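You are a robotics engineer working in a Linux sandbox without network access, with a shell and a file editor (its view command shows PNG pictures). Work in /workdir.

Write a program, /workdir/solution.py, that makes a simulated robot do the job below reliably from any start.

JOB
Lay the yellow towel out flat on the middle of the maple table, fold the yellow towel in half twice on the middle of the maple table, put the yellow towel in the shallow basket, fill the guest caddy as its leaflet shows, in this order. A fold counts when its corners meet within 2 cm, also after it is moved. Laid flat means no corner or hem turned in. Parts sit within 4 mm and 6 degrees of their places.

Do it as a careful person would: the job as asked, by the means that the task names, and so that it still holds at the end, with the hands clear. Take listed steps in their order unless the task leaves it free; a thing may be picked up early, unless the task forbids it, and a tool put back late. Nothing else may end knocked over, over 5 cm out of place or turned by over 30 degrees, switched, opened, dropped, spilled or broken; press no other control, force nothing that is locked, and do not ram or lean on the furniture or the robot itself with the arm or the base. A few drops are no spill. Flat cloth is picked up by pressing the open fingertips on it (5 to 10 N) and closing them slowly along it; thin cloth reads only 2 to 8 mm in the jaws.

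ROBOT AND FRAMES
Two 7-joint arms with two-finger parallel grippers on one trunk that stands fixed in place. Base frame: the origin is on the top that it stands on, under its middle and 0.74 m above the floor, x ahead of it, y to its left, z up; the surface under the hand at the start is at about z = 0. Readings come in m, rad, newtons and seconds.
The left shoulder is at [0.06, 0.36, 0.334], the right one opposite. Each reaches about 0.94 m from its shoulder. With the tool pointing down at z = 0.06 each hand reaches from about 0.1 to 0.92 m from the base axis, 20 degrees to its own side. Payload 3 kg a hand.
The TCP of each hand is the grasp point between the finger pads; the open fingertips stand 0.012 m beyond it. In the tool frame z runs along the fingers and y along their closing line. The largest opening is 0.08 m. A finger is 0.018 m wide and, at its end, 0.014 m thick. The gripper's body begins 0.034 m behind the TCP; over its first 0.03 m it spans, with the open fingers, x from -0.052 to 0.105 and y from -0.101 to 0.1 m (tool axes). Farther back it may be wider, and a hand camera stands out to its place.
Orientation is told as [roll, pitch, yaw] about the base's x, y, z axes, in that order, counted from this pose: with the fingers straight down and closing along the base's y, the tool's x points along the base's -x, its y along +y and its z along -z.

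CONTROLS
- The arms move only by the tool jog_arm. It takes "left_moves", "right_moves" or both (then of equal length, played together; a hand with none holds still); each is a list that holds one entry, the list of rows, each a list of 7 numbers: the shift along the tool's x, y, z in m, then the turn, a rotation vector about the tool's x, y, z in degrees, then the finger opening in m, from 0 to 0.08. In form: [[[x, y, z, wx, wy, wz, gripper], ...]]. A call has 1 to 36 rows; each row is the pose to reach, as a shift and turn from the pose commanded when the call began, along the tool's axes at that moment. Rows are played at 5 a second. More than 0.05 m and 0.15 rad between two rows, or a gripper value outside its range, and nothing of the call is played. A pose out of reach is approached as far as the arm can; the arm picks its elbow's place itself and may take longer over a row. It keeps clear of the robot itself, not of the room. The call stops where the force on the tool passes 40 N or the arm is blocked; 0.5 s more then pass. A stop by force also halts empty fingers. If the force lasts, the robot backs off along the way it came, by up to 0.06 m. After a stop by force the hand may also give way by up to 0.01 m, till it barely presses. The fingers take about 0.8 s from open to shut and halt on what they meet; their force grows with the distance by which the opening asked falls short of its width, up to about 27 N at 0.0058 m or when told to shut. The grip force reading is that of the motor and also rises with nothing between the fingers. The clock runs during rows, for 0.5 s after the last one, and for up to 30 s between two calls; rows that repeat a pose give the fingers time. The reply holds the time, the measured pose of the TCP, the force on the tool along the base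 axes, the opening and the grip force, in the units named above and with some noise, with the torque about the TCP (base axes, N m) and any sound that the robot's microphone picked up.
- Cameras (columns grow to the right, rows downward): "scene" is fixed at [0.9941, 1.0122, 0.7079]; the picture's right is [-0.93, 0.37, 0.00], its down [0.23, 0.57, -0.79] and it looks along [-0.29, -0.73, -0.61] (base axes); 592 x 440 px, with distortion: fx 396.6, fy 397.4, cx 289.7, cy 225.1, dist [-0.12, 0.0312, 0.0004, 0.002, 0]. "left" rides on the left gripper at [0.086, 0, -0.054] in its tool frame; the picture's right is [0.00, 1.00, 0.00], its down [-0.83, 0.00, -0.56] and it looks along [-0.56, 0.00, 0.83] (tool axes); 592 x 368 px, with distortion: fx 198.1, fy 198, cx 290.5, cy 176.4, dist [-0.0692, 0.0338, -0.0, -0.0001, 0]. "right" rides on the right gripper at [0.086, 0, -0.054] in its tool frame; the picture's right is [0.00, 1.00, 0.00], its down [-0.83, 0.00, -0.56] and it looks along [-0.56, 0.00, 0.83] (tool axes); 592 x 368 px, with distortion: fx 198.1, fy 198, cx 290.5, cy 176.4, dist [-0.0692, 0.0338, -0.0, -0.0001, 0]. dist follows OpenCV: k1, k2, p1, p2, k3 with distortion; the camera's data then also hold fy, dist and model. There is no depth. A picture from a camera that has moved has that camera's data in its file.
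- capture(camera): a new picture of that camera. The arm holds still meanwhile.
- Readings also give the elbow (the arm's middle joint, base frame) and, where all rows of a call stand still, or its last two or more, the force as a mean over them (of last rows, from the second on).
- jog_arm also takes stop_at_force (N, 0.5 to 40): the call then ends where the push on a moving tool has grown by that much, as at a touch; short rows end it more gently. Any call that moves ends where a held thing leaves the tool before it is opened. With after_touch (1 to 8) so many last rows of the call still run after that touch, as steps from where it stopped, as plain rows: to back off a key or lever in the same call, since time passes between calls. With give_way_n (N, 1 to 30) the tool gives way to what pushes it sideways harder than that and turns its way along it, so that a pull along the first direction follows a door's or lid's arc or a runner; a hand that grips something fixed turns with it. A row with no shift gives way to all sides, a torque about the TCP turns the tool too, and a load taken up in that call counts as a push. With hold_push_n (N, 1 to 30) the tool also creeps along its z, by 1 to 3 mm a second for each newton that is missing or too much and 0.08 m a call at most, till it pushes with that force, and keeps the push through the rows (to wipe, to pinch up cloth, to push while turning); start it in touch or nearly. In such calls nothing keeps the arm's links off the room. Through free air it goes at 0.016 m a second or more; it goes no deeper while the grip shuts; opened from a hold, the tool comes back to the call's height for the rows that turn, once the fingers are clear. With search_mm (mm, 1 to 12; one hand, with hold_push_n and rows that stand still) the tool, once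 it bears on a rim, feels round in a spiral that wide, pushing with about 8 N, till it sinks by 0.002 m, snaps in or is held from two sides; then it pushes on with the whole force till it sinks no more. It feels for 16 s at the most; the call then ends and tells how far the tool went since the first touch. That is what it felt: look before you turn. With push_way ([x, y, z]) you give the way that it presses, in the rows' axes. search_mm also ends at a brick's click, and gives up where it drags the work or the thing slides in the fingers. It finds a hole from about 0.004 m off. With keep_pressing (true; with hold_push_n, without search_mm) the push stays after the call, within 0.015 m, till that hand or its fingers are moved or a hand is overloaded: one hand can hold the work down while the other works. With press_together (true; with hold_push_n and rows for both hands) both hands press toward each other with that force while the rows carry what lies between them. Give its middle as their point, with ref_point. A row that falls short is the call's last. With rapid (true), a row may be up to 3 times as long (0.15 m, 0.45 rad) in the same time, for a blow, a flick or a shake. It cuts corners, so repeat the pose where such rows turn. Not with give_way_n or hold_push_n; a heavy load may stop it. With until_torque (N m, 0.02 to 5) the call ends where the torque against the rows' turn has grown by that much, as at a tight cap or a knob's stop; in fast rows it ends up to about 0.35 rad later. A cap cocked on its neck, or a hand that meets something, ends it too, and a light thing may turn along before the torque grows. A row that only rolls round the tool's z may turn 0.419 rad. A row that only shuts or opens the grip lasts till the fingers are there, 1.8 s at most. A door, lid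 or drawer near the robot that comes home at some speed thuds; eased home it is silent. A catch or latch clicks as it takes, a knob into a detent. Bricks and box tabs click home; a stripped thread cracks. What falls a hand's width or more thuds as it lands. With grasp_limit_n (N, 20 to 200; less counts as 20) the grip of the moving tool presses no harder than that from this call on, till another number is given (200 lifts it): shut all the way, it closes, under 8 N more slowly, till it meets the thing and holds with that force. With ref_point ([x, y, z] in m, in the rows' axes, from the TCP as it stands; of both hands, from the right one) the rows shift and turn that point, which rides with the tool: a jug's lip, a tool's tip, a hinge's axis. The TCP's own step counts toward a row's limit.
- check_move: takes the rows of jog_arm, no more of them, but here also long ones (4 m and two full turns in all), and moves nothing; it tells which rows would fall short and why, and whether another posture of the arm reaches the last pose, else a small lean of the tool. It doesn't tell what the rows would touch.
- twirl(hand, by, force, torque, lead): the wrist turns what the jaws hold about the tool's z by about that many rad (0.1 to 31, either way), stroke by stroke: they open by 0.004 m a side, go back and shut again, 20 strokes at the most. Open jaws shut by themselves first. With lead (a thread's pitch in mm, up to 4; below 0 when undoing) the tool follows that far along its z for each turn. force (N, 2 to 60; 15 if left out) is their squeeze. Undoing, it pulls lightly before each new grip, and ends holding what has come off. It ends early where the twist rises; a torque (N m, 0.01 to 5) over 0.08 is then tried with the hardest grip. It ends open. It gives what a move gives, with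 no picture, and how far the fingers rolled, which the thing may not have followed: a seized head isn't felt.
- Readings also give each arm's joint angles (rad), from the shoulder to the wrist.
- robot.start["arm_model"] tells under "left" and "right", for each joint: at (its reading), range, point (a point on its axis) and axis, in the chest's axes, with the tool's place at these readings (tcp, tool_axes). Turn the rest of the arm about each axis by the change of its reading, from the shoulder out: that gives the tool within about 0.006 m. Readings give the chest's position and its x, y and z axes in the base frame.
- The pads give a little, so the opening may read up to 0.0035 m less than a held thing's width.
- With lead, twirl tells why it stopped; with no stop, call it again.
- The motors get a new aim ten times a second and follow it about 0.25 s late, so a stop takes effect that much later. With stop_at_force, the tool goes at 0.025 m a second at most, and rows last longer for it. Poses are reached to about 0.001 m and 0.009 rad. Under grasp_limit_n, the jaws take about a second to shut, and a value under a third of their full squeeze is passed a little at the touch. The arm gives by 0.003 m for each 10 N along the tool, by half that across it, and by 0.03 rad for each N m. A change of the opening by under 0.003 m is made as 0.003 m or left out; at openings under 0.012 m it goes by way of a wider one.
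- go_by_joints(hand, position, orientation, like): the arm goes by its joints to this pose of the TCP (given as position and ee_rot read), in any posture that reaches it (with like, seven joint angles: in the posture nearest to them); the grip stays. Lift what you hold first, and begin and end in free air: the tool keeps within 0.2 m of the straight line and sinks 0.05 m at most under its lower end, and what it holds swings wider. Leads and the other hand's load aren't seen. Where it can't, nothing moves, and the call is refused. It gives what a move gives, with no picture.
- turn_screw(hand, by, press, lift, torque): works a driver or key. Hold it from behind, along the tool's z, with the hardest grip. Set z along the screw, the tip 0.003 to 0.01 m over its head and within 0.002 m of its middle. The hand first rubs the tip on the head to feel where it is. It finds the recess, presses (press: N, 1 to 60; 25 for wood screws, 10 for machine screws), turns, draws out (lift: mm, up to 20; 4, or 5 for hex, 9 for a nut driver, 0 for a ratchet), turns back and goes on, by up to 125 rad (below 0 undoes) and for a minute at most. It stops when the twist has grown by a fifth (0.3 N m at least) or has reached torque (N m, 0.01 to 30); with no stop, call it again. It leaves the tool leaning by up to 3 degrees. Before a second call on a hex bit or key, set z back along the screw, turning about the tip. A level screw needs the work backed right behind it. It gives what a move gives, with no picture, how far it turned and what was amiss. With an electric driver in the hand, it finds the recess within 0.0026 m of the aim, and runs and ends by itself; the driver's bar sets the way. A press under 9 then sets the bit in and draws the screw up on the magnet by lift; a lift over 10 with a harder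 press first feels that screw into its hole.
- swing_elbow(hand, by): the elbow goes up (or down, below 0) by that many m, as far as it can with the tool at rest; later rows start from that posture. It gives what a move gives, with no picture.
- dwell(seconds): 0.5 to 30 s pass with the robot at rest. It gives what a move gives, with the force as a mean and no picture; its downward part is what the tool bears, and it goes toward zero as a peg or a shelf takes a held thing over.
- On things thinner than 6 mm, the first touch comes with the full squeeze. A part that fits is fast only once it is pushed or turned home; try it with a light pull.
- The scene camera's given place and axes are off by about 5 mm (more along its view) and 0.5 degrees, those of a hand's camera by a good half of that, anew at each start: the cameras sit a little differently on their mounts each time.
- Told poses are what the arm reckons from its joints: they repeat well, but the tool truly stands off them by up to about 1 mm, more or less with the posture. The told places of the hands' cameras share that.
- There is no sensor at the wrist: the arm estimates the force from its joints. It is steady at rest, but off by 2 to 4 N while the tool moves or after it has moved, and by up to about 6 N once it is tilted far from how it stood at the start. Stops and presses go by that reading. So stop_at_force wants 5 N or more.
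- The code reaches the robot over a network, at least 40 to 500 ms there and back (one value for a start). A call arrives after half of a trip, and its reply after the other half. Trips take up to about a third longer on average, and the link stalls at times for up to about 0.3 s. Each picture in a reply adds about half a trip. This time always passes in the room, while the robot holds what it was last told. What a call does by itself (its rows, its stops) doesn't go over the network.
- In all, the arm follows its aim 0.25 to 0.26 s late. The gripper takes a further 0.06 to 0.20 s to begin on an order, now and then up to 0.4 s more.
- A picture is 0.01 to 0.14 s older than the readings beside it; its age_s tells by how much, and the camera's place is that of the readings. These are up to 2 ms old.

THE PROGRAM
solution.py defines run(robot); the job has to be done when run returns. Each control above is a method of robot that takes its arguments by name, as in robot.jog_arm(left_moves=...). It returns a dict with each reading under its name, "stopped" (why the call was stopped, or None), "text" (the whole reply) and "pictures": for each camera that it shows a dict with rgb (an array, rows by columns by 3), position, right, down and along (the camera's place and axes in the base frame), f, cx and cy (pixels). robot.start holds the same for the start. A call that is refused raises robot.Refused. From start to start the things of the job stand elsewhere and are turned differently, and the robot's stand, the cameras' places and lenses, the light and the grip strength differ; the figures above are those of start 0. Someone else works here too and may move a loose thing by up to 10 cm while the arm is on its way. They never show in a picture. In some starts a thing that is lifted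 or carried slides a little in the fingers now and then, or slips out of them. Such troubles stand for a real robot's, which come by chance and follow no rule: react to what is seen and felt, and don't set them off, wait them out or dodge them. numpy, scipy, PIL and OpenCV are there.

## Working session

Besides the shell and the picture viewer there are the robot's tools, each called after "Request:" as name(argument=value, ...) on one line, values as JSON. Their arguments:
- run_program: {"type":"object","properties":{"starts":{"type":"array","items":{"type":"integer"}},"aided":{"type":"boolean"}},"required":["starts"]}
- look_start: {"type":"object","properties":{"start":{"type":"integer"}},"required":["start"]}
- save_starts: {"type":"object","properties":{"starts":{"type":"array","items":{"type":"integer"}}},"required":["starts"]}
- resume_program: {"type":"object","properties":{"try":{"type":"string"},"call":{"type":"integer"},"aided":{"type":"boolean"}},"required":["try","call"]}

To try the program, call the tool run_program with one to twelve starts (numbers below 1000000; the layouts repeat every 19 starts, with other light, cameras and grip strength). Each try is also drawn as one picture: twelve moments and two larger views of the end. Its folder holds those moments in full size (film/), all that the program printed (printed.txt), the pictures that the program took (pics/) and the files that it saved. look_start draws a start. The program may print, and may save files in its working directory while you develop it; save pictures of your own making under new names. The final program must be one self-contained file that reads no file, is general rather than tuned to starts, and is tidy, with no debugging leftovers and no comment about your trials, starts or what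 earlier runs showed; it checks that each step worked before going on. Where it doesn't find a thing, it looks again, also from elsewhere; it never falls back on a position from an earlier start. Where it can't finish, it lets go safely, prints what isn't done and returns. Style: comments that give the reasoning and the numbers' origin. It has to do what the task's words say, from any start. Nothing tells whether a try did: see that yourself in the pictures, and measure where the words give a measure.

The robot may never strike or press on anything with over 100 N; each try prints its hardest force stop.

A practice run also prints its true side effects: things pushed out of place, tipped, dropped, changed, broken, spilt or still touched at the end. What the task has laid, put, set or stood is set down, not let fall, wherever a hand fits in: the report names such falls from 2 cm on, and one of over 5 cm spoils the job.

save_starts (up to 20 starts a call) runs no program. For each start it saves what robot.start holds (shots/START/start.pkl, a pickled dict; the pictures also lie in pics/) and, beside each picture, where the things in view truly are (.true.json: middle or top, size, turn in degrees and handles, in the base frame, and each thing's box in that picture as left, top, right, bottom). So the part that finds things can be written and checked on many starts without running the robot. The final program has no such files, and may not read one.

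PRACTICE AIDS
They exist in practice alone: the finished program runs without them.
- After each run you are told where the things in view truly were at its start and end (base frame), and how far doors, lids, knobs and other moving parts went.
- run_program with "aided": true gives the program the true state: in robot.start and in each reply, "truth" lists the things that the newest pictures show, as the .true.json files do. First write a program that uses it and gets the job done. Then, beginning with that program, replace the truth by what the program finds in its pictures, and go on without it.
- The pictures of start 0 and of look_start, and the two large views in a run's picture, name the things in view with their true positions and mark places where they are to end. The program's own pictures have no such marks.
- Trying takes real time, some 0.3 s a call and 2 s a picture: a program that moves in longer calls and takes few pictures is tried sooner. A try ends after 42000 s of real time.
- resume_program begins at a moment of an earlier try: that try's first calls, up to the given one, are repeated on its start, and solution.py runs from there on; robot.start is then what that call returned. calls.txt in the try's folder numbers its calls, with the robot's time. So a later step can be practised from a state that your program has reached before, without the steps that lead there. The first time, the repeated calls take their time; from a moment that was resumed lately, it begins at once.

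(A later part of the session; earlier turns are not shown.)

```bash
cd /workdir; cat src/2_vision.py; cat dev/dbg.py; cat dev/t24.py
```

```text
# ------------------------------------------------------------------------------ pictures

CLEAR_ROWS = 226  # below this row a hand's camera sees its own fingers


class Picture:
    """A hand camera's picture, with its pose corrected by the measured mounting error."""

    def __init__(self, data, mount):
        self.data, self.rgb = data, data["rgb"]
        told = np.column_stack([data["right"], data["down"], data["along"]])
        self.eye = np.array(data["position"]) + told @ mount[:3]
        self.axes = told @ Rotation.from_rotvec(mount[3:]).as_matrix()
        self.matrix = np.array([[data["f"], 0, data["cx"]], [0, data["fy"], data["cy"]], [0, 0, 1]])
        self.smooth = self.tint = None

    def project(self, points):
        local = (points - self.eye) @ self.axes
        x, y = (local[..., i] / np.maximum(local[..., 2], 1e-3) for i in (0, 1))
        k1, k2, p1, p2, k3 = self.data["dist"]
        r2 = np.minimum(x * x + y * y, 6.0)
        k = 1 + r2 * (k1 + r2 * (k2 + r2 * k3))
        bent = np.stack([x * k + 2 * p1 * x * y + p2 * (r2 + 2 * x * x),
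                         y * k + 2 * p2 * x * y + p1 * (r2 + 2 * y * y)], axis=-1)
        return bent * self.matrix.diagonal()[:2] + self.matrix[:2, 2]

    def rays(self, pixels):
        flat = cv2.undistortPointsIter(np.reshape(pixels, (-1, 1, 2)).astype(float), self.matrix,
                                       np.array(self.data["dist"], float), None, None, (3, 30, 1e-6))
        return at(flat[:, 0], 1) @ self.axes.T

    def on_plane(self, pixels, z):
        rays = self.rays(pixels)
        return self.eye[:2] + rays[:, :2] * (z - self.eye[2]) / np.minimum(rays[:, 2:], -0.1)

    def clear(self, pixels):
        return ((pixels > 2) & (pixels < [self.rgb.shape[1] - 3, CLEAR_ROWS])).all(axis=-1)

    def read(self, image, points):
        """The image's values at a 2D array of points, and which of them are in view."""
        pixels = self.project(points).astype(np.float32)
        values = cv2.remap(image, pixels[..., 0], pixels[..., 1], cv2.INTER_LINEAR,
                           borderMode=cv2.BORDER_REPLICATE)
        return values, self.clear(pixels)

    def colours(self):
        if self.smooth is None:
            self.smooth = cv2.GaussianBlur(self.rgb.astype(np.float32), (0, 0), 0.7)
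        return self.smooth

    def tints(self):
        """log(R/G), log(B/G) and log G, less those of the maple table.  This takes out
        the exposure and the colour cast, and most of the shadows."""
        if self.tint is None:
            red, green, blue = cv2.split(np.log(self.colours() + 8))
            tint = cv2.merge([red - green, blue - green, green])
            some = tint[:CLEAR_ROWS:3, ::3].reshape(-1, 3)
            wood = some[(np.abs(some[:, :2] - [0.37, -0.42]) < 0.22).all(axis=1)]
            self.tint = tint - np.float32(np.median(wood, 0) if len(wood) > 200 else [0.33, -0.41, 4.5])
        return self.tint


# Colours as ranges of the first two tints.
HUES = {"green": ((-3.0, -0.5), (-1.5, 0.15)), "orange": ((0.22, 0.9), (-1.5, -0.05)),
        "pink": ((0.05, 0.5), (0.28, 0.65)), "purple": ((-0.1, 0.6), (0.7, 3.0)),
        "blue": ((-3.0, -0.48), (0.38, 3.0)), "white": ((-0.42, -0.13), (0.1, 0.5))}


def hue(picture, name):
    (a0, a1), (b0, b1) = HUES[name]
    return np.float32(cv2.inRange(picture.tints(), (a0, b0, -9), (a1, b1, 9)) > 0)


class Sheet:
    """A map of the table round a point; rows run along x and columns along y."""

    def __init__(self, middle, half, cell):
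        self.cell = cell
        self.xy = middle[:2] + self.offsets(*half)

    def offsets(self, half_x, half_y):
        x, y = (np.arange(-round(h / self.cell), round(h / self.cell) + 1) for h in (half_x, half_y))
        return np.stack(np.meshgrid(x, y, indexing="ij"), axis=-1) * self.cell

    def draw(self, picture, image, z):
        values, seen = picture.read(image, at(self.xy, z))
        return values * seen.reshape(seen.shape + (1,) * (values.ndim - 2))

    def peak(self, scores):
        cell = np.unravel_index(np.argmax(scores), scores.shape)
        return float(scores[cell]), self.xy[cell]

    def find_box(self, half, angles, score):
        """The best pose of a rectangular thing.  score gets the map's offsets in the
        thing's frame, to build its stencils from, and returns a map of merits."""
        offsets = self.offsets(*[np.hypot(*half) + 0.025] * 2)

        def best(trials):
            return max(((*self.peak(score(offsets @ spin(a))), a) for a in trials), key=lambda t: t[0])
        merit, middle, angle = best(best(angles)[2] + np.arange(-4, 5))
        return merit, Box(middle, float(angle), np.array(half))


def mean_under(values, stencil):
    """For every cell, the mean of a map under a stencil that is centred there."""
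    weights = np.float32(stencil) / max(np.count_nonzero(stencil), 1)
    return cv2.filter2D(np.float32(values), -1, weights, borderType=cv2.BORDER_CONSTANT)


def band(distance, low, high):
    return (distance > low) & (distance <= high)


def find_front_edge(picture):
    """x of the table's front edge: the line along y across which the brightness jumps at
    most places."""
    sheet = Sheet(np.array([0.75, picture.eye[1]]), (0.15, 0.35), 0.002)
    light, seen = picture.read(picture.tints(), at(sheet.xy, 0))
    jump = np.abs(ndimage.gaussian_filter1d(light, 1.2, axis=0, order=1)).sum(axis=-1) * seen
    return float(sheet.xy[np.argmax(np.percentile(jump, 35, axis=1)), 0, 0])


BASKET_HALF, BASKET_FLOOR, BASKET_RIM = (0.153, 0.118), 0.008, 0.046


def find_basket(picture):
    """Wicker is the only thing here with a strong fine pattern in the colours of wood.  Its
    braided rim, 13 mm wide, looks like the table, but the walls within it are dark."""
    tints = picture.tints()
    light = np.ascontiguousarray(tints[..., 2])
    wood = (np.abs(tints[..., 0]) < 0.2) & (tints[..., 1] < 0.15)
    rough = np.minimum(np.abs(light - cv2.medianBlur(light, 5)) / 0.05, 1) * wood
    dark = np.clip(cv2.GaussianBlur(light, (0, 0), 5) - light, -0.2, 0.2) / 0.2 * wood
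    sheet = Sheet(picture.eye + [0.03, 0, 0], (0.33, 0.35), 0.003)
    rough, dark = (sheet.draw(picture, np.float32(image), BASKET_RIM - 0.004) for image in (rough, dark))

    def score(local):
        gap = beyond_box(local, BASKET_HALF) + 0.013
        return (mean_under(rough, band(gap, -0.025, 0)) - mean_under(rough, band(gap, 0.01, 0.03))
                + mean_under(dark, band(gap, -0.01, 0)) - mean_under(dark, band(gap, 0, 0.01)))
    merit, basket = sheet.find_box(BASKET_HALF, range(-45, 135, 6), score)
    note('basket merit %.2f' % merit, basket.middle, basket.angle)  #DBG
    return basket if merit > 1.05 else None  # a basket in full view has 1.3 or more


def find_tray(picture):
    """The grey tray with what stands on it: a rectangle that is not the colour of wood."""
    tints, half = picture.tints(), (0.11, 0.075)
    sheet = Sheet(picture.eye, (0.25, 0.35), 0.004)
    grey = sheet.draw(picture, np.float32((tints[..., 1] > 0.15) & (tints[..., 2] < 0.1)), 0.012)
    grey -= sheet.draw(picture, np.float32(tints[..., 1] > 0.8), 0.012)

    def score(local):
        gap = beyond_box(local, half)
        return mean_under(grey, gap < 0) - mean_under(np.abs(grey), band(gap, 0.004, 0.024))
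    merit, tray = sheet.find_box(half, range(0, 180, 6), score)
    note('tray merit %.2f' % merit)  #DBG
    return tray if merit > 0.25 else None


def find_tub(picture):
    """Points of the blue tub that stands beyond the basket."""
    sheet = Sheet(picture.eye + [0, 0.25, 0], (0.4, 0.3), 0.008)
    blue = ndimage.binary_opening(sheet.draw(picture, hue(picture, "blue"), 0.03) > 0.5, iterations=2)
    return sheet.xy[blue & ~ndimage.binary_erosion(blue)]


# ------------------------------------------------------------------------------ round things

RED, GREEN, BLUE = range(3)
# A level circle, this high over a thing's foot.  Each of its edges has a radius and is
# brighter outside (+1) or inside (-1) in the channel that shows it best.
Rim = namedtuple("Rim", "height channel edges")
# hold is the TCP's height over the foot: enough for the fingertips to stay above the seat.
Part = namedtuple("Part", "name hue radius height hold seat rim")
CAP = Rim(0.078, BLUE, ((0.01, -1),))
# In the order of the leaflet, each with the seat that it shows, in the caddy's frame.
PARTS = (
    Part("shampoo", "green", 0.015, 0.078, 0.052, (-0.076, 0.033, 0.005), CAP),
    Part("body wash", "orange", 0.015, 0.078, 0.052, (-0.030, 0.033, 0.005), CAP),
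    Part("lotion", "pink", 0.015, 0.078, 0.052, (0.016, 0.033, 0.005), CAP),
    Part("candle", "purple", 0.021, 0.043, 0.037, (0.069, 0.032, 0.005),
         Rim(0.0428, GREEN, ((0.0184, -1),))),
    Part("dish", "blue", 0.028, 0.022, 0.026, (-0.048, -0.026, 0.005),
         Rim(0.0207, BLUE, ((0.0247, 1), (0.028, -1)))),
    Part("soap", "white", 0.0205, 0.022, 0.0235, (-0.048, -0.026, 0.019),
         Rim(0.0205, RED, ((0.0201, -1),))),
    Part("cup", "white", 0.025, 0.070, 0.052, (0.036, -0.028, 0.005),
         Rim(0.0707, BLUE, ((0.0218, 1),))))
CANDLE, DISH, SOAP, CUP = PARTS[3:]
RECESSED = tuple(part for part in PARTS if part is not SOAP)  # the soap's seat is the dish
CADDY_HALF, CADDY_TOP, TRAY_FLOOR = (0.1, 0.062), 0.015, 0.004
PLAY = 0.0008  # a recess is this much wider in radius than its part
SPOKES = 48


def rim_pixels(picture, middle, radius, sign, reach, channel):
    """Where a level circle's edge crosses each of its spokes, searched within reach."""
    steps = np.arange(-reach, reach, 0.0001)
    points = at(middle[:2] + circle(SPOKES)[:, None] * (radius + steps)[:, None], middle[2])
    colours, seen = picture.read(picture.colours(), points)
    slope = sign * ndimage.gaussian_filter1d(colours[..., channel], 4, axis=1, order=1)
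    crests = (slope == ndimage.maximum_filter1d(slope, 7, axis=1)) & seen
    crests[:, :2] = crests[:, -2:] = False
    merit = slope * crests * (1 - 0.5 * (steps / reach) ** 2)
    good = merit.max(axis=1) > 0.12  # grey levels in 0.1 mm; grain stays below this
    return picture.project(points[np.arange(SPOKES), merit.argmax(axis=1)][good])


def robust_fit(misses, start, scale):
    return optimize.least_squares(misses, start, loss="cauchy", f_scale=scale, x_scale=0.001).x


def fit_rim(pictures, foot, rim):
    """The foot under a rim, refined, and the share of spokes that agree with it.  From one
    picture the height stays as given, from several it is measured."""
    middle, free = foot + UP * rim.height, 3 if len(pictures) > 1 else 2
    for reach in (0.004, 0.0025, 0.0015):
        found = [(p, radius, rim_pixels(p, middle, radius, sign, reach, rim.channel))
                 for p in pictures for radius, sign in rim.edges]
        found = [f for f in found if len(f[2]) > 8]
        if len({id(f[0]) for f in found}) < free - 1:
            return foot, 0.0

        def misses(guess):
            x, y, z = *guess, *middle[free:]
            return np.concatenate([np.linalg.norm(p.on_plane(pixels, z) - [x, y], axis=1) - radius
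                                   for p, radius, pixels in found])
        middle[:free] = robust_fit(misses, middle[:free], reach / 5)
    agree = np.count_nonzero(np.abs(misses(middle[:free])) < 0.0006)
    return middle - UP * rim.height, agree / (SPOKES * len(pictures) * len(rim.edges))


def fit_caddy(pictures, caddy, parts, mount=None):
    """The caddy's pose from the rims of these parts' recesses, the share of spokes that
    agree, and the camera's mounting error, which is solved for if a start for it is given."""
    state = np.r_[caddy.middle, np.radians(caddy.angle), () if mount is None else mount]

    def unpack(state):
        views = pictures if mount is None else [Picture(p.data, state[3:]) for p in pictures]
        return Box(state[:2], np.degrees(state[2]), caddy.half), views
    for reach in (0.008, 0.004, 0.002):
        box, views = unpack(state)
        found = [np.vstack([np.column_stack([pixels, np.tile([*part.seat[:2], part.radius + PLAY], (len(pixels), 1))])
                            for part in parts for pixels in
                            [rim_pixels(view, at(box.place(part.seat[:2]), CADDY_TOP), part.radius + PLAY, 1, reach, RED)]])
                 for view in views]
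        if min(map(len, found)) < 12:
            return caddy, 0.0, mount

        def misses(state):
            box, views = unpack(state)
            return np.concatenate([
                np.linalg.norm(v.on_plane(f[:, :2], CADDY_TOP) - box.place(f[:, 2:4]), axis=1) - f[:, 4]
                for v, f in zip(views, found)] + [0.05 * state[3:]])
        state = robust_fit(misses, state, reach / 6)
    share = np.count_nonzero(np.abs(misses(state)) < 0.0007) / SPOKES / len(parts) / len(pictures)
    return unpack(state)[0], share, state[3:]


def find_caddy(picture, empty, angles=range(-180, 180, 6)):
    """The caddy by its bamboo, which is lighter and yellower than the table, and by the dark
    rims and coloured floors of the recesses that are still empty."""
    sheet = Sheet(picture.eye + [0.1, 0, 0], (0.22, 0.3), 0.003)
    tints = sheet.draw(picture, picture.tints(), CADDY_TOP)
    bamboo = np.clip(-tints[..., 1] * 5, -1, 1) * (np.abs(tints[..., 1]) < 0.4)
    light = np.clip(tints[..., 2] - cv2.GaussianBlur(tints[..., 2], (0, 0), 4), -0.2, 0.2) / 0.2
    floors = {part: sheet.draw(picture, hue(picture, part.hue), 0.009) for part in empty if part.rim is CAP}

    def score(local):
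        gap = beyond_box(local, CADDY_HALF)
        rims = {p: np.linalg.norm(local - p.seat[:2], axis=-1) - p.radius - PLAY for p in RECESSED}
        merit = (mean_under(bamboo, (gap < 0) & (np.min(list(rims.values()), axis=0) > 0))
                 - mean_under(bamboo, band(gap, 0, 0.02))) / 2
        if empty:
            rim = np.min([rims[p] for p in empty], axis=0)
            merit += mean_under(light, band(rim, 0, 0.005)) - mean_under(light, band(rim, -0.005, 0))
        return merit + sum(mean_under(floor, rims[p] < -0.003) for p, floor in floors.items()) / 3
    merit, caddy = sheet.find_box(CADDY_HALF, angles, score)
    note('caddy merit %.2f' % merit)  #DBG
    return caddy if merit > 0.3 else None


def find_part(pictures, part, around, span, foot=TRAY_FLOOR):
    """Where a part's foot stands, or None.  All pictures must show a circle of its size at
    its height, and its colour on the body below."""
    sheet, rim = Sheet(around, (span, span), 0.002), part.rim
    offsets = sheet.offsets(0.044, 0.044)
    radii = np.linalg.norm(offsets, axis=-1)
    rounds, tinted = [], []
    for picture in pictures:
        light = sheet.draw(picture, np.log(picture.colours()[..., rim.channel] + 20), foot + rim.height)
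        slopes = [ndimage.gaussian_filter1d(light, 0.7, axis=axis, order=1) for axis in (0, 1)]
        strength = np.hypot(*slopes) + 0.03
        ring = sum(sign * (np.abs(radii - r) < 0.0015) / r for r, sign in rim.edges)[..., None] * offsets
        rounds.append(sum(mean_under(slopes[i] / strength, ring[..., i]) for i in (0, 1)))
        body = sheet.draw(picture, hue(picture, part.hue), foot + 0.68 * part.height)
        tinted.append(mean_under(body, radii < part.radius + 0.002))
    enough = 0.08 if part is CANDLE else 0.25  # from above, a candle shows little of its glass
    colour = np.minimum(np.mean(tinted, 0) / enough, 1)
    merit, xy = sheet.peak((np.mean(rounds, 0) + np.min(rounds, 0)) / 2 * colour * (colour > 0.5))
    place, share = fit_rim(pictures, at(xy, foot), rim)
    note(part.name, 'merit %.2f share %.2f foot %.4f' % (merit, share, place[2]))  #DBG
    sure = share > (0.45 if part is DISH else 0.65)  # of the dish's two edges, one is faint
    return place if sure and merit > 0.15 and abs(place[2] - foot) < 0.008 else None


def find_fallen(pictures, part, around, span):
    """The merit and the box of a bottle or the cup lying on its side.  A bottle's box points
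    from its coloured foot to its white cap; from above, the cup's ends look alike."""
    sheet, half = Sheet(around, (span, span), 0.002), (part.height / 2, part.radius)

    def seen(name):  # the tray has the hue of white, but is darker than the table
        return np.min([sheet.draw(p, hue(p, name) * (p.tints()[..., 2] > (0 if name == "white" else -9)), part.radius)
                       for p in pictures], axis=0)
    own, white = seen(part.hue), seen("white")

    def score(local):
        gap, low = beyond_box(local, half), local[..., 0] < 0.022 - half[0]
        return (mean_under(own, (gap < 0) & low) * mean_under(white, (gap < 0) & ~low)
                - mean_under(np.maximum(own, white), band(gap, 0.002, 0.012)))
    return sheet.find_box(half, range(0, 360, 9), score)


def end_contrast(picture, lying):
    """How unevenly the rear end of the lying cup is lit: its mouth more so than its base."""
    disc = np.linspace(0.2, 0.75, 5)[:, None, None] * CUP.radius * circle(16)
    points = at(lying.place([-lying.half[0], 0]) + disc[..., :1] * way(lying.angle + 90), CUP.radius)
    return picture.read(picture.tints(), points + disc[..., 1:] * UP)[0][..., 2].std()


# ------------------------------------------------------------------------------ cloth

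TOWEL_HALF = np.array([0.208, 0.136])
LAYER = 0.0065  # what each layer of the towel adds to the height
STEP = 0.002  # between the points of an outline


def yellowness(picture):
    """About 0 on wood, 0.65 on the towel and 0.35 in its deepest shadows."""
    tints = picture.tints()
    return -(tints[..., 0] + tints[..., 1]) * (tints[..., 0] > -0.45)


def towel_mask(picture):
    yellow = yellowness(picture)
    patches, count = ndimage.label(yellow > 0.31)
    sizes = np.bincount(patches[yellow > 0.48], minlength=count + 1)
    return ndimage.binary_fill_holes(patches == sizes.argmax()) if sizes.max() > 150 else None


def find_outline(picture, z=0.005):
    """The towel's outline on a level plane, as points in counter-clockwise order."""
    mask = towel_mask(picture)
    if mask is None:
        return None
    fine = cv2.resize(cv2.GaussianBlur(np.float32(mask), (0, 0), 0.7), None, fx=3, fy=3) > 0.5
    contour = max(cv2.findContours(np.uint8(fine), cv2.RETR_EXTERNAL, cv2.CHAIN_APPROX_NONE)[0], key=len)
    points = ndimage.gaussian_filter1d(picture.on_plane((contour[:, 0] - 1) / 3, z), 2, axis=0, mode="wrap")
    points = np.vstack([points, points[0]])[::1 if cv2.contourArea(np.float32(points), True) > 0 else -1]
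    run = np.r_[0, np.cumsum(np.linalg.norm(np.diff(points, axis=0), axis=1))]
    return np.column_stack([np.interp(np.arange(0, run[-1], STEP), run, c) for c in points.T])


def share_open(outline):
    """How much of the towel's area the outline encloses."""
    return cv2.contourArea(np.float32(outline)) / (4 * TOWEL_HALF.prod())


def depth_in(outline, points):
    contour = np.float32(outline * 1000)
    return np.array([cv2.pointPolygonTest(contour, tuple(p * 1000), True) for p in points]) / 1000


# sides: the directions in which the outline leaves the point, forwards and backwards.
# flaw is 0 for a right angle between straight sides and below 1 for a likely true corner.
Tip = namedtuple("Tip", "xy sides flaw")


def find_tips(outline):
    def opening(steps):
        back, ahead = (np.roll(outline, s, axis=0) - outline for s in (steps, -steps))
        return (bearing(back.T) - bearing(ahead.T)) % 360
    angles, tips = (opening(6) + opening(12)) / 2, []
    for i in np.flatnonzero((angles == ndimage.minimum_filter1d(angles, 15, mode="wrap")) & (angles < 140)):
        legs = [outline[(i + s * np.arange(3, 21)) % len(outline)] for s in (1, -1)]
        sides = [unit(leg[-4:].mean(axis=0) - leg[:4].mean(axis=0)) for leg in legs]
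        bend = max(np.abs((leg - leg.mean(axis=0)) @ [-s[1], s[0]]).max() for leg, s in zip(legs, sides))
        tips.append(Tip(outline[i], sides, abs(np.degrees(np.arccos(sides[0] @ sides[1])) - 88) / 30 + bend / 0.005))
    return tips


def trace_hem(picture, tip, side):
    """Follows the hem that leaves a corner, along the outline and on over other cloth, where
    it throws a thin shadow.  Returns its points and how clear it is, from 0 to 1."""
    along, across = tip.sides[side], way(bearing(tip.sides[side]) + (-90 if side else 90))
    s, t = np.arange(0, 0.44, 0.004), np.arange(-0.15, 0.15, 0.001)
    points = tip.xy + s[:, None, None] * along + t[:, None] * across
    cloth = picture.read(np.float32(towel_mask(picture)), at(points, LAYER))[0]
    light = ndimage.gaussian_filter1d(picture.read(picture.tints(), at(points, LAYER))[0][..., 2], 1, axis=0)

    def beside(values, steps):
        return np.roll(values, -steps, axis=-1)
    shadow = (np.minimum(beside(light, 4), beside(light, -5)) - light) * beside(cloth, 4)
    signs = np.maximum(beside(cloth, 3) - beside(cloth, -3), np.clip(shadow / 0.06, 0, 1))
    total, moves = [-np.abs(t) * 1000], []
    for row in signs[1:]:
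        options = np.array([beside(total[-1], k) - 0.1 * k * k for k in range(-2, 3)])
        moves.append(options.argmax(axis=0) - 2)
        total.append(options.max(axis=0) + row - 0.4)
    end, lane = np.unravel_index(np.argmax(total), signs.shape)
    lanes = [lane]
    for move in moves[:end][::-1]:
        lanes.insert(0, (lanes[0] + move[lanes[0]]) % len(t))
    return points[np.arange(end + 1), lanes], signs[np.arange(end + 1), lanes].mean()


def fit_cloth(outline):
    """The rectangle that fits an outline, with its long side first, and the largest distance
    of the outline from it or of its corners from the outline."""
    middle, size, angle = cv2.minAreaRect(np.float32(outline))
    if size[0] < size[1]:
        size, angle = size[::-1], angle + 90

    start = np.r_[middle, np.radians(angle), np.divide(size, 2)]

    def unpack(state):
        return Box(state[:2], nearest(np.degrees(state[2]), 90, 180), state[3:])
    box = unpack(robust_fit(lambda state: np.r_[unpack(state).gap(outline), 0.1 * (state - start)], start, 0.003))
    return box, max(np.abs(box.gap(outline)).max(), -depth_in(outline, box.corners()).min())


def ledge(pictures, box, outward, z):
    """How far lower layers stick out from under the top one, next to the ends of the folded
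    towel's side that faces this way.  The top one's edge is a sharp step into shade."""
    outward, widths = nearest(box.angle + 90, outward, 180), [0.0]
    for picture, end in product(pictures, (-1, 1)):
        s, t = end * (box.half[0] - np.linspace(0.02, 0.04, 10)), box.half[1] + np.arange(-0.09, 0.05, 0.001)
        points = at(box.middle + s[:, None, None] * way(outward + 90) + t[:, None] * way(outward), z)
        rims = picture.read(np.float32(towel_mask(picture)), points)[0].sum(axis=1).round().astype(int)
        light = picture.read(picture.tints(), points)[0][..., 2]
        inwards = np.take_along_axis(light, np.clip(rims[:, None] - np.arange(60), 0, len(t) - 1), 1).mean(axis=0)
        rise = ndimage.gaussian_filter1d(inwards, 1.2, order=1)
        rise -= ndimage.median_filter(rise, 15)
        steps = np.flatnonzero((rise == ndimage.maximum_filter1d(rise, 5)) & (rise > 0.0105))  # folds stay below this
        widths += list(steps * 0.001 - 0.002)  # the outline's blur adds 2 mm
    return max(widths)


# ---- debugging helpers (development builds only)
import time as _time
_T0=_time.time()
np.set_printoptions(precision=3, suppress=True, linewidth=200)
def _f(a):
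    if isinstance(a,float): return '%.4g'%a
    if isinstance(a,np.ndarray): return str(a.round(1 if np.abs(a).max()>2 else 3).tolist()).replace(' ','')
    return str(a)
_LOG=[]
def note(*a):
    with open('log.txt','a') as f: f.write(' '.join(map(_f,a))+'\n')
def say(*a):
    note(*a); print(*map(_f,a),flush=True)
_N={'shampoo':'mini shampoo','body wash':'mini body wash','lotion':'mini lotion','candle':'votive candle','dish':'round guest dish','soap':'round guest soap','cup':'guest cup'}
def things(robot,cam='scene'):
    if 'truth' not in robot.link.start: return {}
    t=robot.link.capture(camera=cam)['truth']; t=t['things'] if isinstance(t,dict) else t
    return {x['name']:x for x in t}
def truth(robot,part,tag):
    for h in HANDS:
        if robot.point(h)[2]<0.2:
            t=things(robot,h).get(_N[part.name])
            if t: note('  T',tag,'t=%.0f'%robot.now['time'],(np.array(t['centre'])-robot.point(h))*1000,t['centre'],t['foot_top_z'],t['tilt'])
def true_y(link):
    t=link.start['truth']; t=t['things'] if isinstance(t,dict) else t
    return [x for x in t if x['name']=='middle of the maple table'][0]['top'][1]
def report(robot,tag,outline=None):
    t=None
    if 'truth' in robot.link.start: t=things(robot,'scene').get('yellow towel') or things(robot,LEFT).get('yellow towel')
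    extra=''
    if outline is not None:
        b,fl=fit_cloth(outline); extra='a%.2f %.0fx%.0f@%.0f,%.0f,%.0f f%.0f'%(share_open(outline),*(b.half*2000),*(b.middle*1000),b.angle,fl*1000)
    note(tag,'t=%.0f/%.0f'%(robot.now['time'],_time.time()-_T0),extra,*( [str((np.array(t['own_corners'])*1000).round().astype(int).tolist()).replace(' ',''),t['lies_open'],_gap(t)] if t else []))
def _gap(t):
    C=np.array(t['own_corners'])*1000; c=C[:,:2]; d=np.linalg.norm(c[:,None]-c,axis=-1)
    if d.max()<90:
        return 'GAP4 %.0f'%d.max()
    pairs=min(((0,1),(2,3)),((0,3),(1,2)),key=lambda p:max(d[p[0]],d[p[1]]))
    if max(d[p] for p in pairs)<70:
        return 'GAP2 '+' '.join(str((C[max(p,key=lambda i:C[i,2])]-C[min(p,key=lambda i:C[i,2])])[:2].round().astype(int).tolist()).replace(' ','') for p in pairs)
    return ''
Robot.force=lambda self,hand: np.array(self.now[hand+"_contact_force"])
class _TimeUp(Exception): pass
_call=Robot.call
def _capped(self,control,**k):
    if self.now['time']>_CAP and 'truth' in self.link.start: raise _TimeUp
    return _call(self,control,**k)
Robot.call=_capped; _CAP=900; _run=run
def run(link):
    try: _run(link)
    except _TimeUp: say('TIME UP')

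def stack(towel,tag,lead):
    robot=towel.robot
    if 'truth' not in robot.link.start: return note('S',tag,robot.width(LEFT)*1e3)
    t=things(robot,'scene').get('yellow towel') or things(robot,LEFT).get('yellow towel')
    if not t: return
    C=np.array(t['own_corners'])*1000
    if tag=='start' and getattr(towel,'order',None) is None:
        o=np.argsort(C[:,2]); t_,h=o[3],o[2]
        if (t_-h)%2==0: h=o[1]
        towel.order=[(h+2)%4,(t_+2)%4,h,t_]
    C=C[towel.order]; m=C[1:3,:2].mean(0); v=-way(lead); u=way(lead+90); u=u*np.sign(u@way(towel.ends)); I=lambda a:' '.join('%3d'%round(x) for x in a)
    p=(robot.point(LEFT) if tag=='pat  ' else (robot.point(LEFT)+robot.point(RIGHT))/2)*1000; towel.gap=np.linalg.norm(C[:,None,:2]-C[:,:2],axis=-1).max()
    note('S %s out %s | along %s | z %s | gap %.0f | in %s tcp %.1f w %.1f %.1f open %.2f t=%.0f'%(tag,I((C[:,:2]-m)@v),I((C[:,:2]-m)@u),I(C[:,2]),towel.gap,I([(m-p[:2])@u,(m-p[:2])@v]),p[2],robot.width(LEFT)*1e3,robot.width(RIGHT)*1e3,t['lies_open'],robot.now['time']))
import glob,re,sys,numpy as np
from scipy import optimize
np.set_printoptions(linewidth=200,suppress=True)
# corners from bottom to top, relative to the mean of the inner two: (out from crease 2, along out from crease 1)
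T,B=[],[]; quiet=len(sys.argv)>2
I=lambda a:' '.join('%3d'%round(x) for x in a)
for f in sorted(glob.glob('/workdir/runs/%s_*/log.txt'%sys.argv[1])):
    L=[l for l in open(f) if 'merit' not in l]; name=f.split('/')[3][9:]; last=None
    for i,l in enumerate(L):
        if l.startswith('check') and '[[' in L[i-1]:
            C=np.array(eval(re.search(r'\[\[.*\]\]',L[i-1]).group()),float); w=l.split(); lay=int(w[1]); mid=np.array(eval(w[4]))*1000; ang=float(w[5])
            if last is not None and lay==last[0] and np.abs(C-last[1]).max()<3: continue
            last=lay,C; chk='%s f%.0f'%(np.round(eval(w[2])).astype(int),float(w[3]))
            u=np.array([np.cos(np.radians(ang)),np.sin(np.radians(ang))]); v=np.array([-u[1],u[0]])
            if lay==4:
                o=np.argsort(C[:,2]); t,h=o[3],o[2]
                if (t-h)%2==0: h=o[1]
                C=C[[(h+2)%4,(t+2)%4,h,t]]; m=C[:,:2].mean(0)-mid; u*=np.sign(m@u); v*=np.sign(m@v); D=C[:,:2]-C[1:3,:2].mean(0)
                d=np.linalg.norm(C[:,None,:2]-C[:,:2],axis=-1); b=C[:,2].min()>8
                if d.max()<35: (B if b else T).append(np.c_[D@v,D@u])
                if not quiet: print(name,'    B' if b else '  4  ','out',I(D@v),' along',I(D@u),' gap %.0f'%d.max(),chk)
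            elif lay==2 and not quiet: print(name,'2',L[i-1].split('GAP2')[-1].strip()[:30],chk)
T,B=np.array(T),np.array(B)
for n,X in(('table',T),('basket',B)): print(n,len(X),'mean out',I(X.mean(0)[:,0]),'along',I(X.mean(0)[:,1]),'sd out',I(X.std(0)[:,0]),'along',I(X.std(0)[:,1]))
def gaps(X,p):
    a,s,b,d=p; k=136/208
    Y=X+np.array([[s,-a-k*s],[0,0],[0,0],[-s,-a+k*s]])+np.array([[b,d],[b,d],[0,0],[0,0]])
    return np.linalg.norm(Y[:,:,None]-Y[:,None],axis=-1).max(axis=(1,2))
for mask in([1,0,0,0],[1,1,0,0],[1,0,1,0],[1,1,1,1]):
    r=optimize.minimize(lambda p:np.mean(gaps(B,p*mask)**4)+np.mean(gaps(T,p*mask)**4),np.ones(4)*3,method='Powell').x*mask
    print('a,s,b,d',I(r),'T',I(gaps(T,r)),'B',I(gaps(B,r)))
for r in([6,5,2,4],[6,5,4,6],[7,4,4,6],[8,4,4,6],[7,4,4,4]): print(r,'T',I(gaps(T,r)),'B',I(gaps(B,r)))
```

```bash
cd /workdir; python3 dev/t24.py 076 2>/dev/null; grep "^S " runs/076_*/log.txt | cut -c10-140 | head -90
```

```text
1301 2 [2,0] [5,0] [3 6] f6
1301   4   out -13   0   0  -7  along   5   0   0   6  gap 14 [-2  5] f9
1302 2 [8,2] [2,3] [1 4] f6
1302 2 [8,3] [2,2] [-5  1] f7
1302   4   out -10  -4   4  -1  along   2   1  -1   9  gap 14 [2 7] f7
1303 2 [1,3] [2,3] [-1  5] f5
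1303   4   out -16  -1   1   0  along   5   1  -1   5  gap 19 [0 2] f8
1304 2 [2,-1] [3,-1] [-1  1] f7
1304   4   out -13  -3   3  -4  along   3   0   0   2  gap 16 [-3  5] f8
1306 2 [2,2] [3,1] [-2  5] f6
1306   4   out -12   0   0 -13  along   5   0   0  13  gap 18 [1 3] f11
1307 2 [3,1] [3,1] [-2  3] f6
1307   4   out -15  -3   3  -1  along   2  -1   1   7  gap 18 [5 5] f10
1308 2 [0,3] [3,5] [-1  5] f6
1308   4   out -14  -3   3 -15  along   6   0   0  12  gap 22 [-1  7] f14
1309 2 [1,2] [5,5] [-1  6] f5
1309   4   out -11  -1   1 -11  along   3  -1   1  12  gap 17 [-1  4] f11
1311 2 [8,0] [3,2] [0 7] f5
1311   4   out  -8  -2   2  -3  along   4   1  -1   5  gap 12 [-4  5] f9
1312 2 [0,0] [3,3] [-2  7] f8
1312   4   out -16   0   0  -2  along   4   0   0   5  gap 17 [-2  3] f7
table 10 mean out -13  -2   2  -6 along   4   0   0   8 sd out   3   1   1   5 along   1   1   1   4
start1301/log.txt:S start out -13   0   0  -7 | along   5   0   0   6 | z   3   8  14  19 | gap 14 | in 287 145 tcp 303.2 w 39.8 45
start1301/log.txt:S pinch out -10   0   0 -11 | along   3   0   0   4 | z   3  13  19  30 | gap 12 | in  96  61 tcp 26.7 w 19.0 18.
start1301/log.txt:S hang  out -34  -3   3  10 | along  -8   0   0   8 | z  61  56  62  84 | gap 47 | in  94  22 tcp 142.7 w 18.7 17
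start1301/log.txt:S down  out -14   0   0 -16 | along   3   0   0   8 | z  11  16  22  28 | gap 19 | in  96  72 tcp 40.5 w 18.2 17.
start1301/log.txt:S open  out -14   0   0 -16 | along   3   0   0   9 | z  11  15  21  27 | gap 19 | in  93 105 tcp 115.7 w 80.0 79
start1301/log.txt:S pat   out -14   0   0 -16 | along   2   0   0   9 | z  11  15  21  27 | gap 19 | in 129  80 tcp 305.6 w 80.0 45
start1301/log.txt:S pat   out -14   0   0 -16 | along   2   0   0   9 | z  11  15  21  27 | gap 19 | in  23  48 tcp 112.8 w 16.6 45
start1301/log.txt:S pat   out -13   0   0 -16 | along   4   0   0  10 | z  11  15  21  27 | gap 19 | in  20  51 tcp 122.6 w 16.6 45
start1301/log.txt:S pat   out -14   0   0 -15 | along   4   0   0  12 | z  11  15  21  27 | gap 20 | in  18  65 tcp 118.7 w 16.6 45
start1302/log.txt:S start out -10  -4   4  -1 | along   2   1  -1   9 | z   3   7  12  18 | gap 14 | in 290 150 tcp 302.9 w 40.1 46
start1302/log.txt:S pinch out  -9  -3   3  -9 | along   1   0   0  10 | z   3   8  13  30 | gap 16 | in  94  63 tcp 26.1 w 15.8 16.
start1302/log.txt:S hang  out  -8  -3   3   9 | along   1   0   0  13 | z  48  57  59  83 | gap 21 | in  90  26 tcp 143.3 w 14.3 16
start1302/log.txt:S down  out   2  -1   1 -18 | along  -4   0   0  12 | z  11  16  22  27 | gap 25 | in  93  73 tcp 39.4 w 14.3 16.
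start1302/log.txt:S open  out   2  -1   1 -14 | along  -3  -1   1  11 | z  11  16  22  27 | gap 22 | in  91 105 tcp 115.3 w 79.8 80
start1302/log.txt:S pat   out   2  -1   1 -15 | along  -3  -1   1  11 | z  11  16  22  27 | gap 22 | in 127  78 tcp 305.8 w 79.8 46
start1302/log.txt:S pat   out   2  -1   1 -15 | along  -4   0   0  11 | z  11  16  22  27 | gap 22 | in  25  43 tcp 118.6 w 16.4 46
start1302/log.txt:S pat   out   1  -1   1 -15 | along  -4  -1   1  12 | z  11  16  22  27 | gap 22 | in  24  59 tcp 113.3 w 16.4 46
start1302/log.txt:S pat   out   1  -1   1 -15 | along  -4  -1   1  12 | z  11  16  22  27 | gap 22 | in  24  60 tcp 123.0 w 16.4 46
start1303/log.txt:S start out -16  -1   1   0 | along   5   1  -1   5 | z   3   4   9  18 | gap 19 | in 297 156 tcp 302.6 w 40.0 46
start1303/log.txt:S pinch out -16  -1   1  -1 | along   3   0   0   3 | z   3   7  13  25 | gap 18 | in  97  66 tcp 26.2 w 14.9 15.
start1303/log.txt:S hang  out -21  -4   4  17 | along   4   1  -1  -3 | z  68  56  60  70 | gap 39 | in  97  17 tcp 143.2 w 14.3 14
start1303/log.txt:S down  out -20   0   0  -2 | along   2   0   0  -2 | z  11  13  19  33 | gap 20 | in 100  70 tcp 38.4 w 13.9 14.
start1303/log.txt:S open  out -20   0   0  -2 | along   3   0   0   1 | z  11  11  17  29 | gap 21 | in  99 103 tcp 117.0 w 80.0 80
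start1303/log.txt:S pat   out -20   0   0  -2 | along   3   0   0   1 | z  11  11  17  29 | gap 21 | in 132  82 tcp 305.1 w 80.0 45
start1303/log.txt:S pat   out -20   0   0  -2 | along   4   0   0   1 | z  11  11  17  28 | gap 21 | in  26  45 tcp 122.1 w 16.1 45
start1303/log.txt:S pat   out -19   0   0  -1 | along   6   0   0   1 | z  11  11  17  28 | gap 21 | in  23  59 tcp 119.0 w 16.1 45
start1303/log.txt:S pat   out -19   0   0  -2 | along   8   0   0   2 | z  11  11  17  28 | gap 21 | in  18  75 tcp 114.6 w 16.1 45
start1304/log.txt:S start out -13  -3   3  -4 | along   3   0   0   2 | z   3   6  11  18 | gap 16 | in 297 148 tcp 303.1 w 40.5 46
start1304/log.txt:S pinch out -10  -2   2  -6 | along   2   0   0   2 | z   5  11  18  27 | gap 11 | in  96  63 tcp 25.4 w 22.9 18.
start1304/log.txt:S hang  out -32  -3   3  11 | along  -1   0   0   7 | z  60  55  59  83 | gap 44 | in  93  23 tcp 143.8 w 19.3 18
start1304/log.txt:S down  out -13   0   0 -15 | along  -5   0   0   6 | z  11  14  20  30 | gap 16 | in  96  74 tcp 38.9 w 19.1 17.
start1304/log.txt:S open  out -12   0   0 -14 | along  -4   0   0   6 | z  11  14  20  29 | gap 15 | in  97 104 tcp 115.4 w 79.6 80
start1304/log.txt:S pat   out -12   0   0 -14 | along  -4   0   0   6 | z  11  14  20  29 | gap 15 | in 128  86 tcp 306.4 w 79.6 44
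start1304/log.txt:S pat   out -12   0   0 -13 | along  -4   0   0   6 | z  11  14  20  29 | gap 14 | in  28  38 tcp 123.2 w 15.8 44
start1304/log.txt:S pat   out -12   0   0 -14 | along  -3   0   0   7 | z  11  14  20  28 | gap 16 | in  25  52 tcp 119.0 w 15.8 44
start1304/log.txt:S pat   out -12   0   0 -14 | along  -3   0   0   8 | z  11  14  20  28 | gap 16 | in  23  67 tcp 111.9 w 15.8 44
start1306/log.txt:S start out -12   0   0 -13 | along   5   0   0  13 | z   3   6  12  20 | gap 18 | in 286 150 tcp 302.7 w 40.0 45
start1306/log.txt:S pinch out -13   1  -1 -11 | along   3   0   0  10 | z   2   5  11  18 | gap 16 | in  92  63 tcp 25.0 w 15.7 17.
start1306/log.txt:S hang  out -24  -2   2  15 | along   5  -1   1   9 | z  55  58  65  90 | gap 39 | in  95  22 tcp 143.5 w 15.4 16
start1306/log.txt:S down  out  -3   0   0 -19 | along   6  -1   1  10 | z  11  17  22  30 | gap 22 | in  97  71 tcp 38.8 w 15.1 16.
start1306/log.txt:S open  out  -4   0   0 -17 | along   5  -1   1   8 | z  11  16  22  30 | gap 19 | in  99 104 tcp 116.8 w 80.1 79
start1306/log.txt:S pat   out  -4   0   0 -17 | along   5  -1   1   8 | z  11  16  22  30 | gap 19 | in 133  80 tcp 306.0 w 80.1 45
start1306/log.txt:S pat   out  -4   0   0 -16 | along   5   0   0   9 | z  11  16  22  30 | gap 19 | in  28  34 tcp 122.9 w 16.0 45
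start1306/log.txt:S pat   out  -4   0   0 -16 | along   6   0   0  10 | z  11  16  22  30 | gap 20 | in  26  49 tcp 119.3 w 16.0 45
start1306/log.txt:S pat   out  -5   0   0 -16 | along   6  -1   1  11 | z  11  16  22  30 | gap 20 | in  23  64 tcp 110.8 w 16.0 45
start1307/log.txt:S start out -15  -3   3  -1 | along   2  -1   1   7 | z   3   7  13  19 | gap 18 | in -32 152 tcp 302.9 w 40.0 46
start1307/log.txt:S pinch out -12  -2   2  -6 | along   3   0   0   8 | z   3  14  22  31 | gap 14 | in  93  58 tcp 27.0 w 16.6 15.
start1307/log.txt:S hang  out   1  -2   2  15 | along -27  -1   1  12 | z  14  63  70  80 | gap 41 | in  93   6 tcp 142.7 w 15.9 14
start1307/log.txt:S down  out  59   0   0   3 | along -31  -2   2   9 | z  18  17  23  29 | gap 69 | in  98  54 tcp 40.4 w 15.9 14.
start1307/log.txt:S open  out  58   0   0   4 | along -32  -2   2  11 | z  17  16  21  27 | gap 69 | in  99  83 tcp 117.5 w 79.9 79
start1307/log.txt:S pat   out  59   0   0   4 | along -31  -2   2  11 | z  17  16  21  27 | gap 69 | in  69  61 tcp 304.8 w 79.9 45
start1307/log.txt:S pat   out  55  -1   1   5 | along -34  -1   1  10 | z  20  16  21  27 | gap 67 | in  24  22 tcp 119.5 w 15.9 45
start1307/log.txt:S pat   out  43  -1   1   5 | along -36  -2   2  11 | z  30  16  21  27 | gap 60 | in  23  36 tcp 113.0 w 15.9 45
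start1307/log.txt:S pat   out  41   0   0   5 | along -35  -2   2  10 | z  30  16  21  27 | gap 58 | in  23  39 tcp 122.9 w 15.9 45
start1308/log.txt:S start out -14  -3   3 -15 | along   6   0   0  12 | z   3   4   8  20 | gap 22 | in 288 162 tcp 302.8 w 40.0 45
start1308/log.txt:S pinch out -15  -3   3 -18 | along   4   0   0  11 | z   3   6  11  23 | gap 23 | in  94  68 tcp 25.4 w 18.0 20.
start1308/log.txt:S hang  out -13  -3   3  15 | along   0   0   0  10 | z  59  60  65  90 | gap 30 | in  96  21 tcp 144.1 w 17.6 16
start1308/log.txt:S down  out  -9  -1   1 -20 | along  -1   0   0  10 | z  11  16  22  30 | gap 23 | in  97  72 tcp 38.6 w 17.6 16.
start1308/log.txt:S open  out  -9  -1   1 -18 | along  -1   0   0  10 | z  11  16  22  29 | gap 21 | in  98 104 tcp 116.1 w 79.6 80
start1308/log.txt:S pat   out  -9  -1   1 -19 | along  -2   0   0   9 | z  11  16  22  29 | gap 21 | in 132  78 tcp 305.9 w 79.6 46
start1308/log.txt:S pat   out  -8  -1   1 -17 | along  -1   0   0  10 | z  11  16  22  29 | gap 20 | in  27  41 tcp 113.4 w 16.0 46
start1308/log.txt:S pat   out -10  -1   1 -18 | along  -1   0   0  11 | z  11  16  22  29 | gap 22 | in  26  45 tcp 123.1 w 16.0 46
start1308/log.txt:S pat   out  -9  -1   1 -18 | along   0   0   0  12 | z  11  16  22  29 | gap 22 | in  23  59 tcp 119.8 w 16.0 46
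start1309/log.txt:S start out -11  -1   1 -11 | along   3  -1   1  12 | z   3   5  10  20 | gap 17 | in 290 166 tcp 303.2 w 39.9 46
start1309/log.txt:S pinch out -11   0   0 -12 | along   2  -2   2   9 | z   3   6  11  22 | gap 16 | in  93  66 tcp 24.1 w 16.8 17.
start1309/log.txt:S hang  out -14  -6   6  22 | along   5  -1   1  10 | z  52  57  61  85 | gap 37 | in  90  13 tcp 143.8 w 16.2 17
start1309/log.txt:S down  out  -7  -1   1 -19 | along   4  -1   1  10 | z  11  14  19  32 | gap 22 | in  96  72 tcp 37.0 w 16.2 16.
start1309/log.txt:S open  out  -7  -1   1 -15 | along   4  -1   1   9 | z  11  14  19  31 | gap 18 | in  98  99 tcp 116.0 w 79.8 80
start1309/log.txt:S pat   out  -7  -1   1 -15 | along   3  -1   1   8 | z  11  14  19  31 | gap 18 | in 135  74 tcp 305.7 w 79.8 45
start1309/log.txt:S pat   out  -7  -1   1 -15 | along   3  -1   1   9 | z  11  14  19  31 | gap 19 | in  30  40 tcp 111.0 w 16.5 45
start1309/log.txt:S pat   out  -7  -1   1 -14 | along   3  -1   1   9 | z  11  14  19  30 | gap 18 | in  29  40 tcp 122.4 w 16.5 45
start1309/log.txt:S pat   out  -7  -1   1 -14 | along   4  -1   1  11 | z  11  14  19  30 | gap 18 | in  25  55 tcp 119.2 w 16.5 45
start1311/log.txt:S start out  -8  -2   2  -3 | along   4   1  -1   5 | z   3   8  12  22 | gap 12 | in 276 146 tcp 302.9 w 39.6 45
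start1311/log.txt:S pinch out  -7  -2   2  -9 | along   4   2  -2   1 | z   3   8  15  33 | gap 11 | in  96  61 tcp 25.5 w 17.5 16.
start1311/log.txt:S hang  out -15  -3   3  26 | along   1   4  -4   9 | z  56  54  62  81 | gap 42 | in  87   6 tcp 143.1 w 17.2 15
start1311/log.txt:S down  out -17   0   0 -16 | along   3   3  -3   6 | z  11  12  18  33 | gap 19 | in  96  71 tcp 39.4 w 16.8 15.
start1311/log.txt:S open  out -16   0   0 -14 | along   4   3  -3   6 | z  11  11  17  33 | gap 18 | in  95 105 tcp 116.7 w 79.9 79
start1311/log.txt:S pat   out -16  -1   1 -14 | along   2   3  -3   5 | z  11  11  17  33 | gap 18 | in 133  75 tcp 305.3 w 79.9 45
start1311/log.txt:S pat   out -17  -1   1 -14 | along   3   3  -3   5 | z  11  11  17  32 | gap 18 | in  28  40 tcp 114.1 w 16.2 45
start1311/log.txt:S pat   out -16  -1   1 -14 | along   5   3  -3   6 | z  11  11  18  31 | gap 19 | in  25  50 tcp 123.2 w 16.2 45
start1311/log.txt:S pat   out -16   0   0 -14 | along   5   3  -3   8 | z  11  12  18  32 | gap 18 | in  21  64 tcp 119.0 w 16.2 45
start1312/log.txt:S start out -16   0   0  -2 | along   4   0   0   5 | z   3   3   9  19 | gap 17 | in 291 162 tcp 302.5 w 40.6 45
start1312/log.txt:S pinch out -17   0   0  -4 | along   3   0   0  -4 | z   3   6  12  21 | gap 17 | in  96  65 tcp 26.8 w 15.2 17.
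start1312/log.txt:S hang  out -29  -4   4  15 | along   7   0   0  -3 | z  70  56  63  85 | gap 46 | in 101  22 tcp 142.9 w 15.0 16
start1312/log.txt:S down  out -24   0   0 -12 | along   6   0   0  -6 | z  11  11  18  28 | gap 25 | in 100  72 tcp 40.5 w 14.8 16.
start1312/log.txt:S open  out -22   1  -1 -13 | along   5   0   0  -2 | z  11  11  17  28 | gap 23 | in 102 104 tcp 116.0 w 80.0 80
start1312/log.txt:S pat   out -22   1  -1 -13 | along   6   0   0  -2 | z  11  11  17  28 | gap 23 | in 134  85 tcp 305.3 w 80.0 44
start1312/log.txt:S pat   out -23   0   0 -13 | along   6   0   0  -1 | z  11  11  17  28 | gap 23 | in  31  48 tcp 114.1 w 15.9 44
start1312/log.txt:S pat   out -22   0   0 -12 | along   6   0   0  -1 | z  11  11  17  29 | gap 23 | in  30  50 tcp 123.0 w 15.9 44
start1312/log.txt:S pat   out -22   0   0 -13 | along   8   0   0   0 | z  11  11  17  29 | gap 23 | in  26  64 tcp 119.7 w 15.9 44
```

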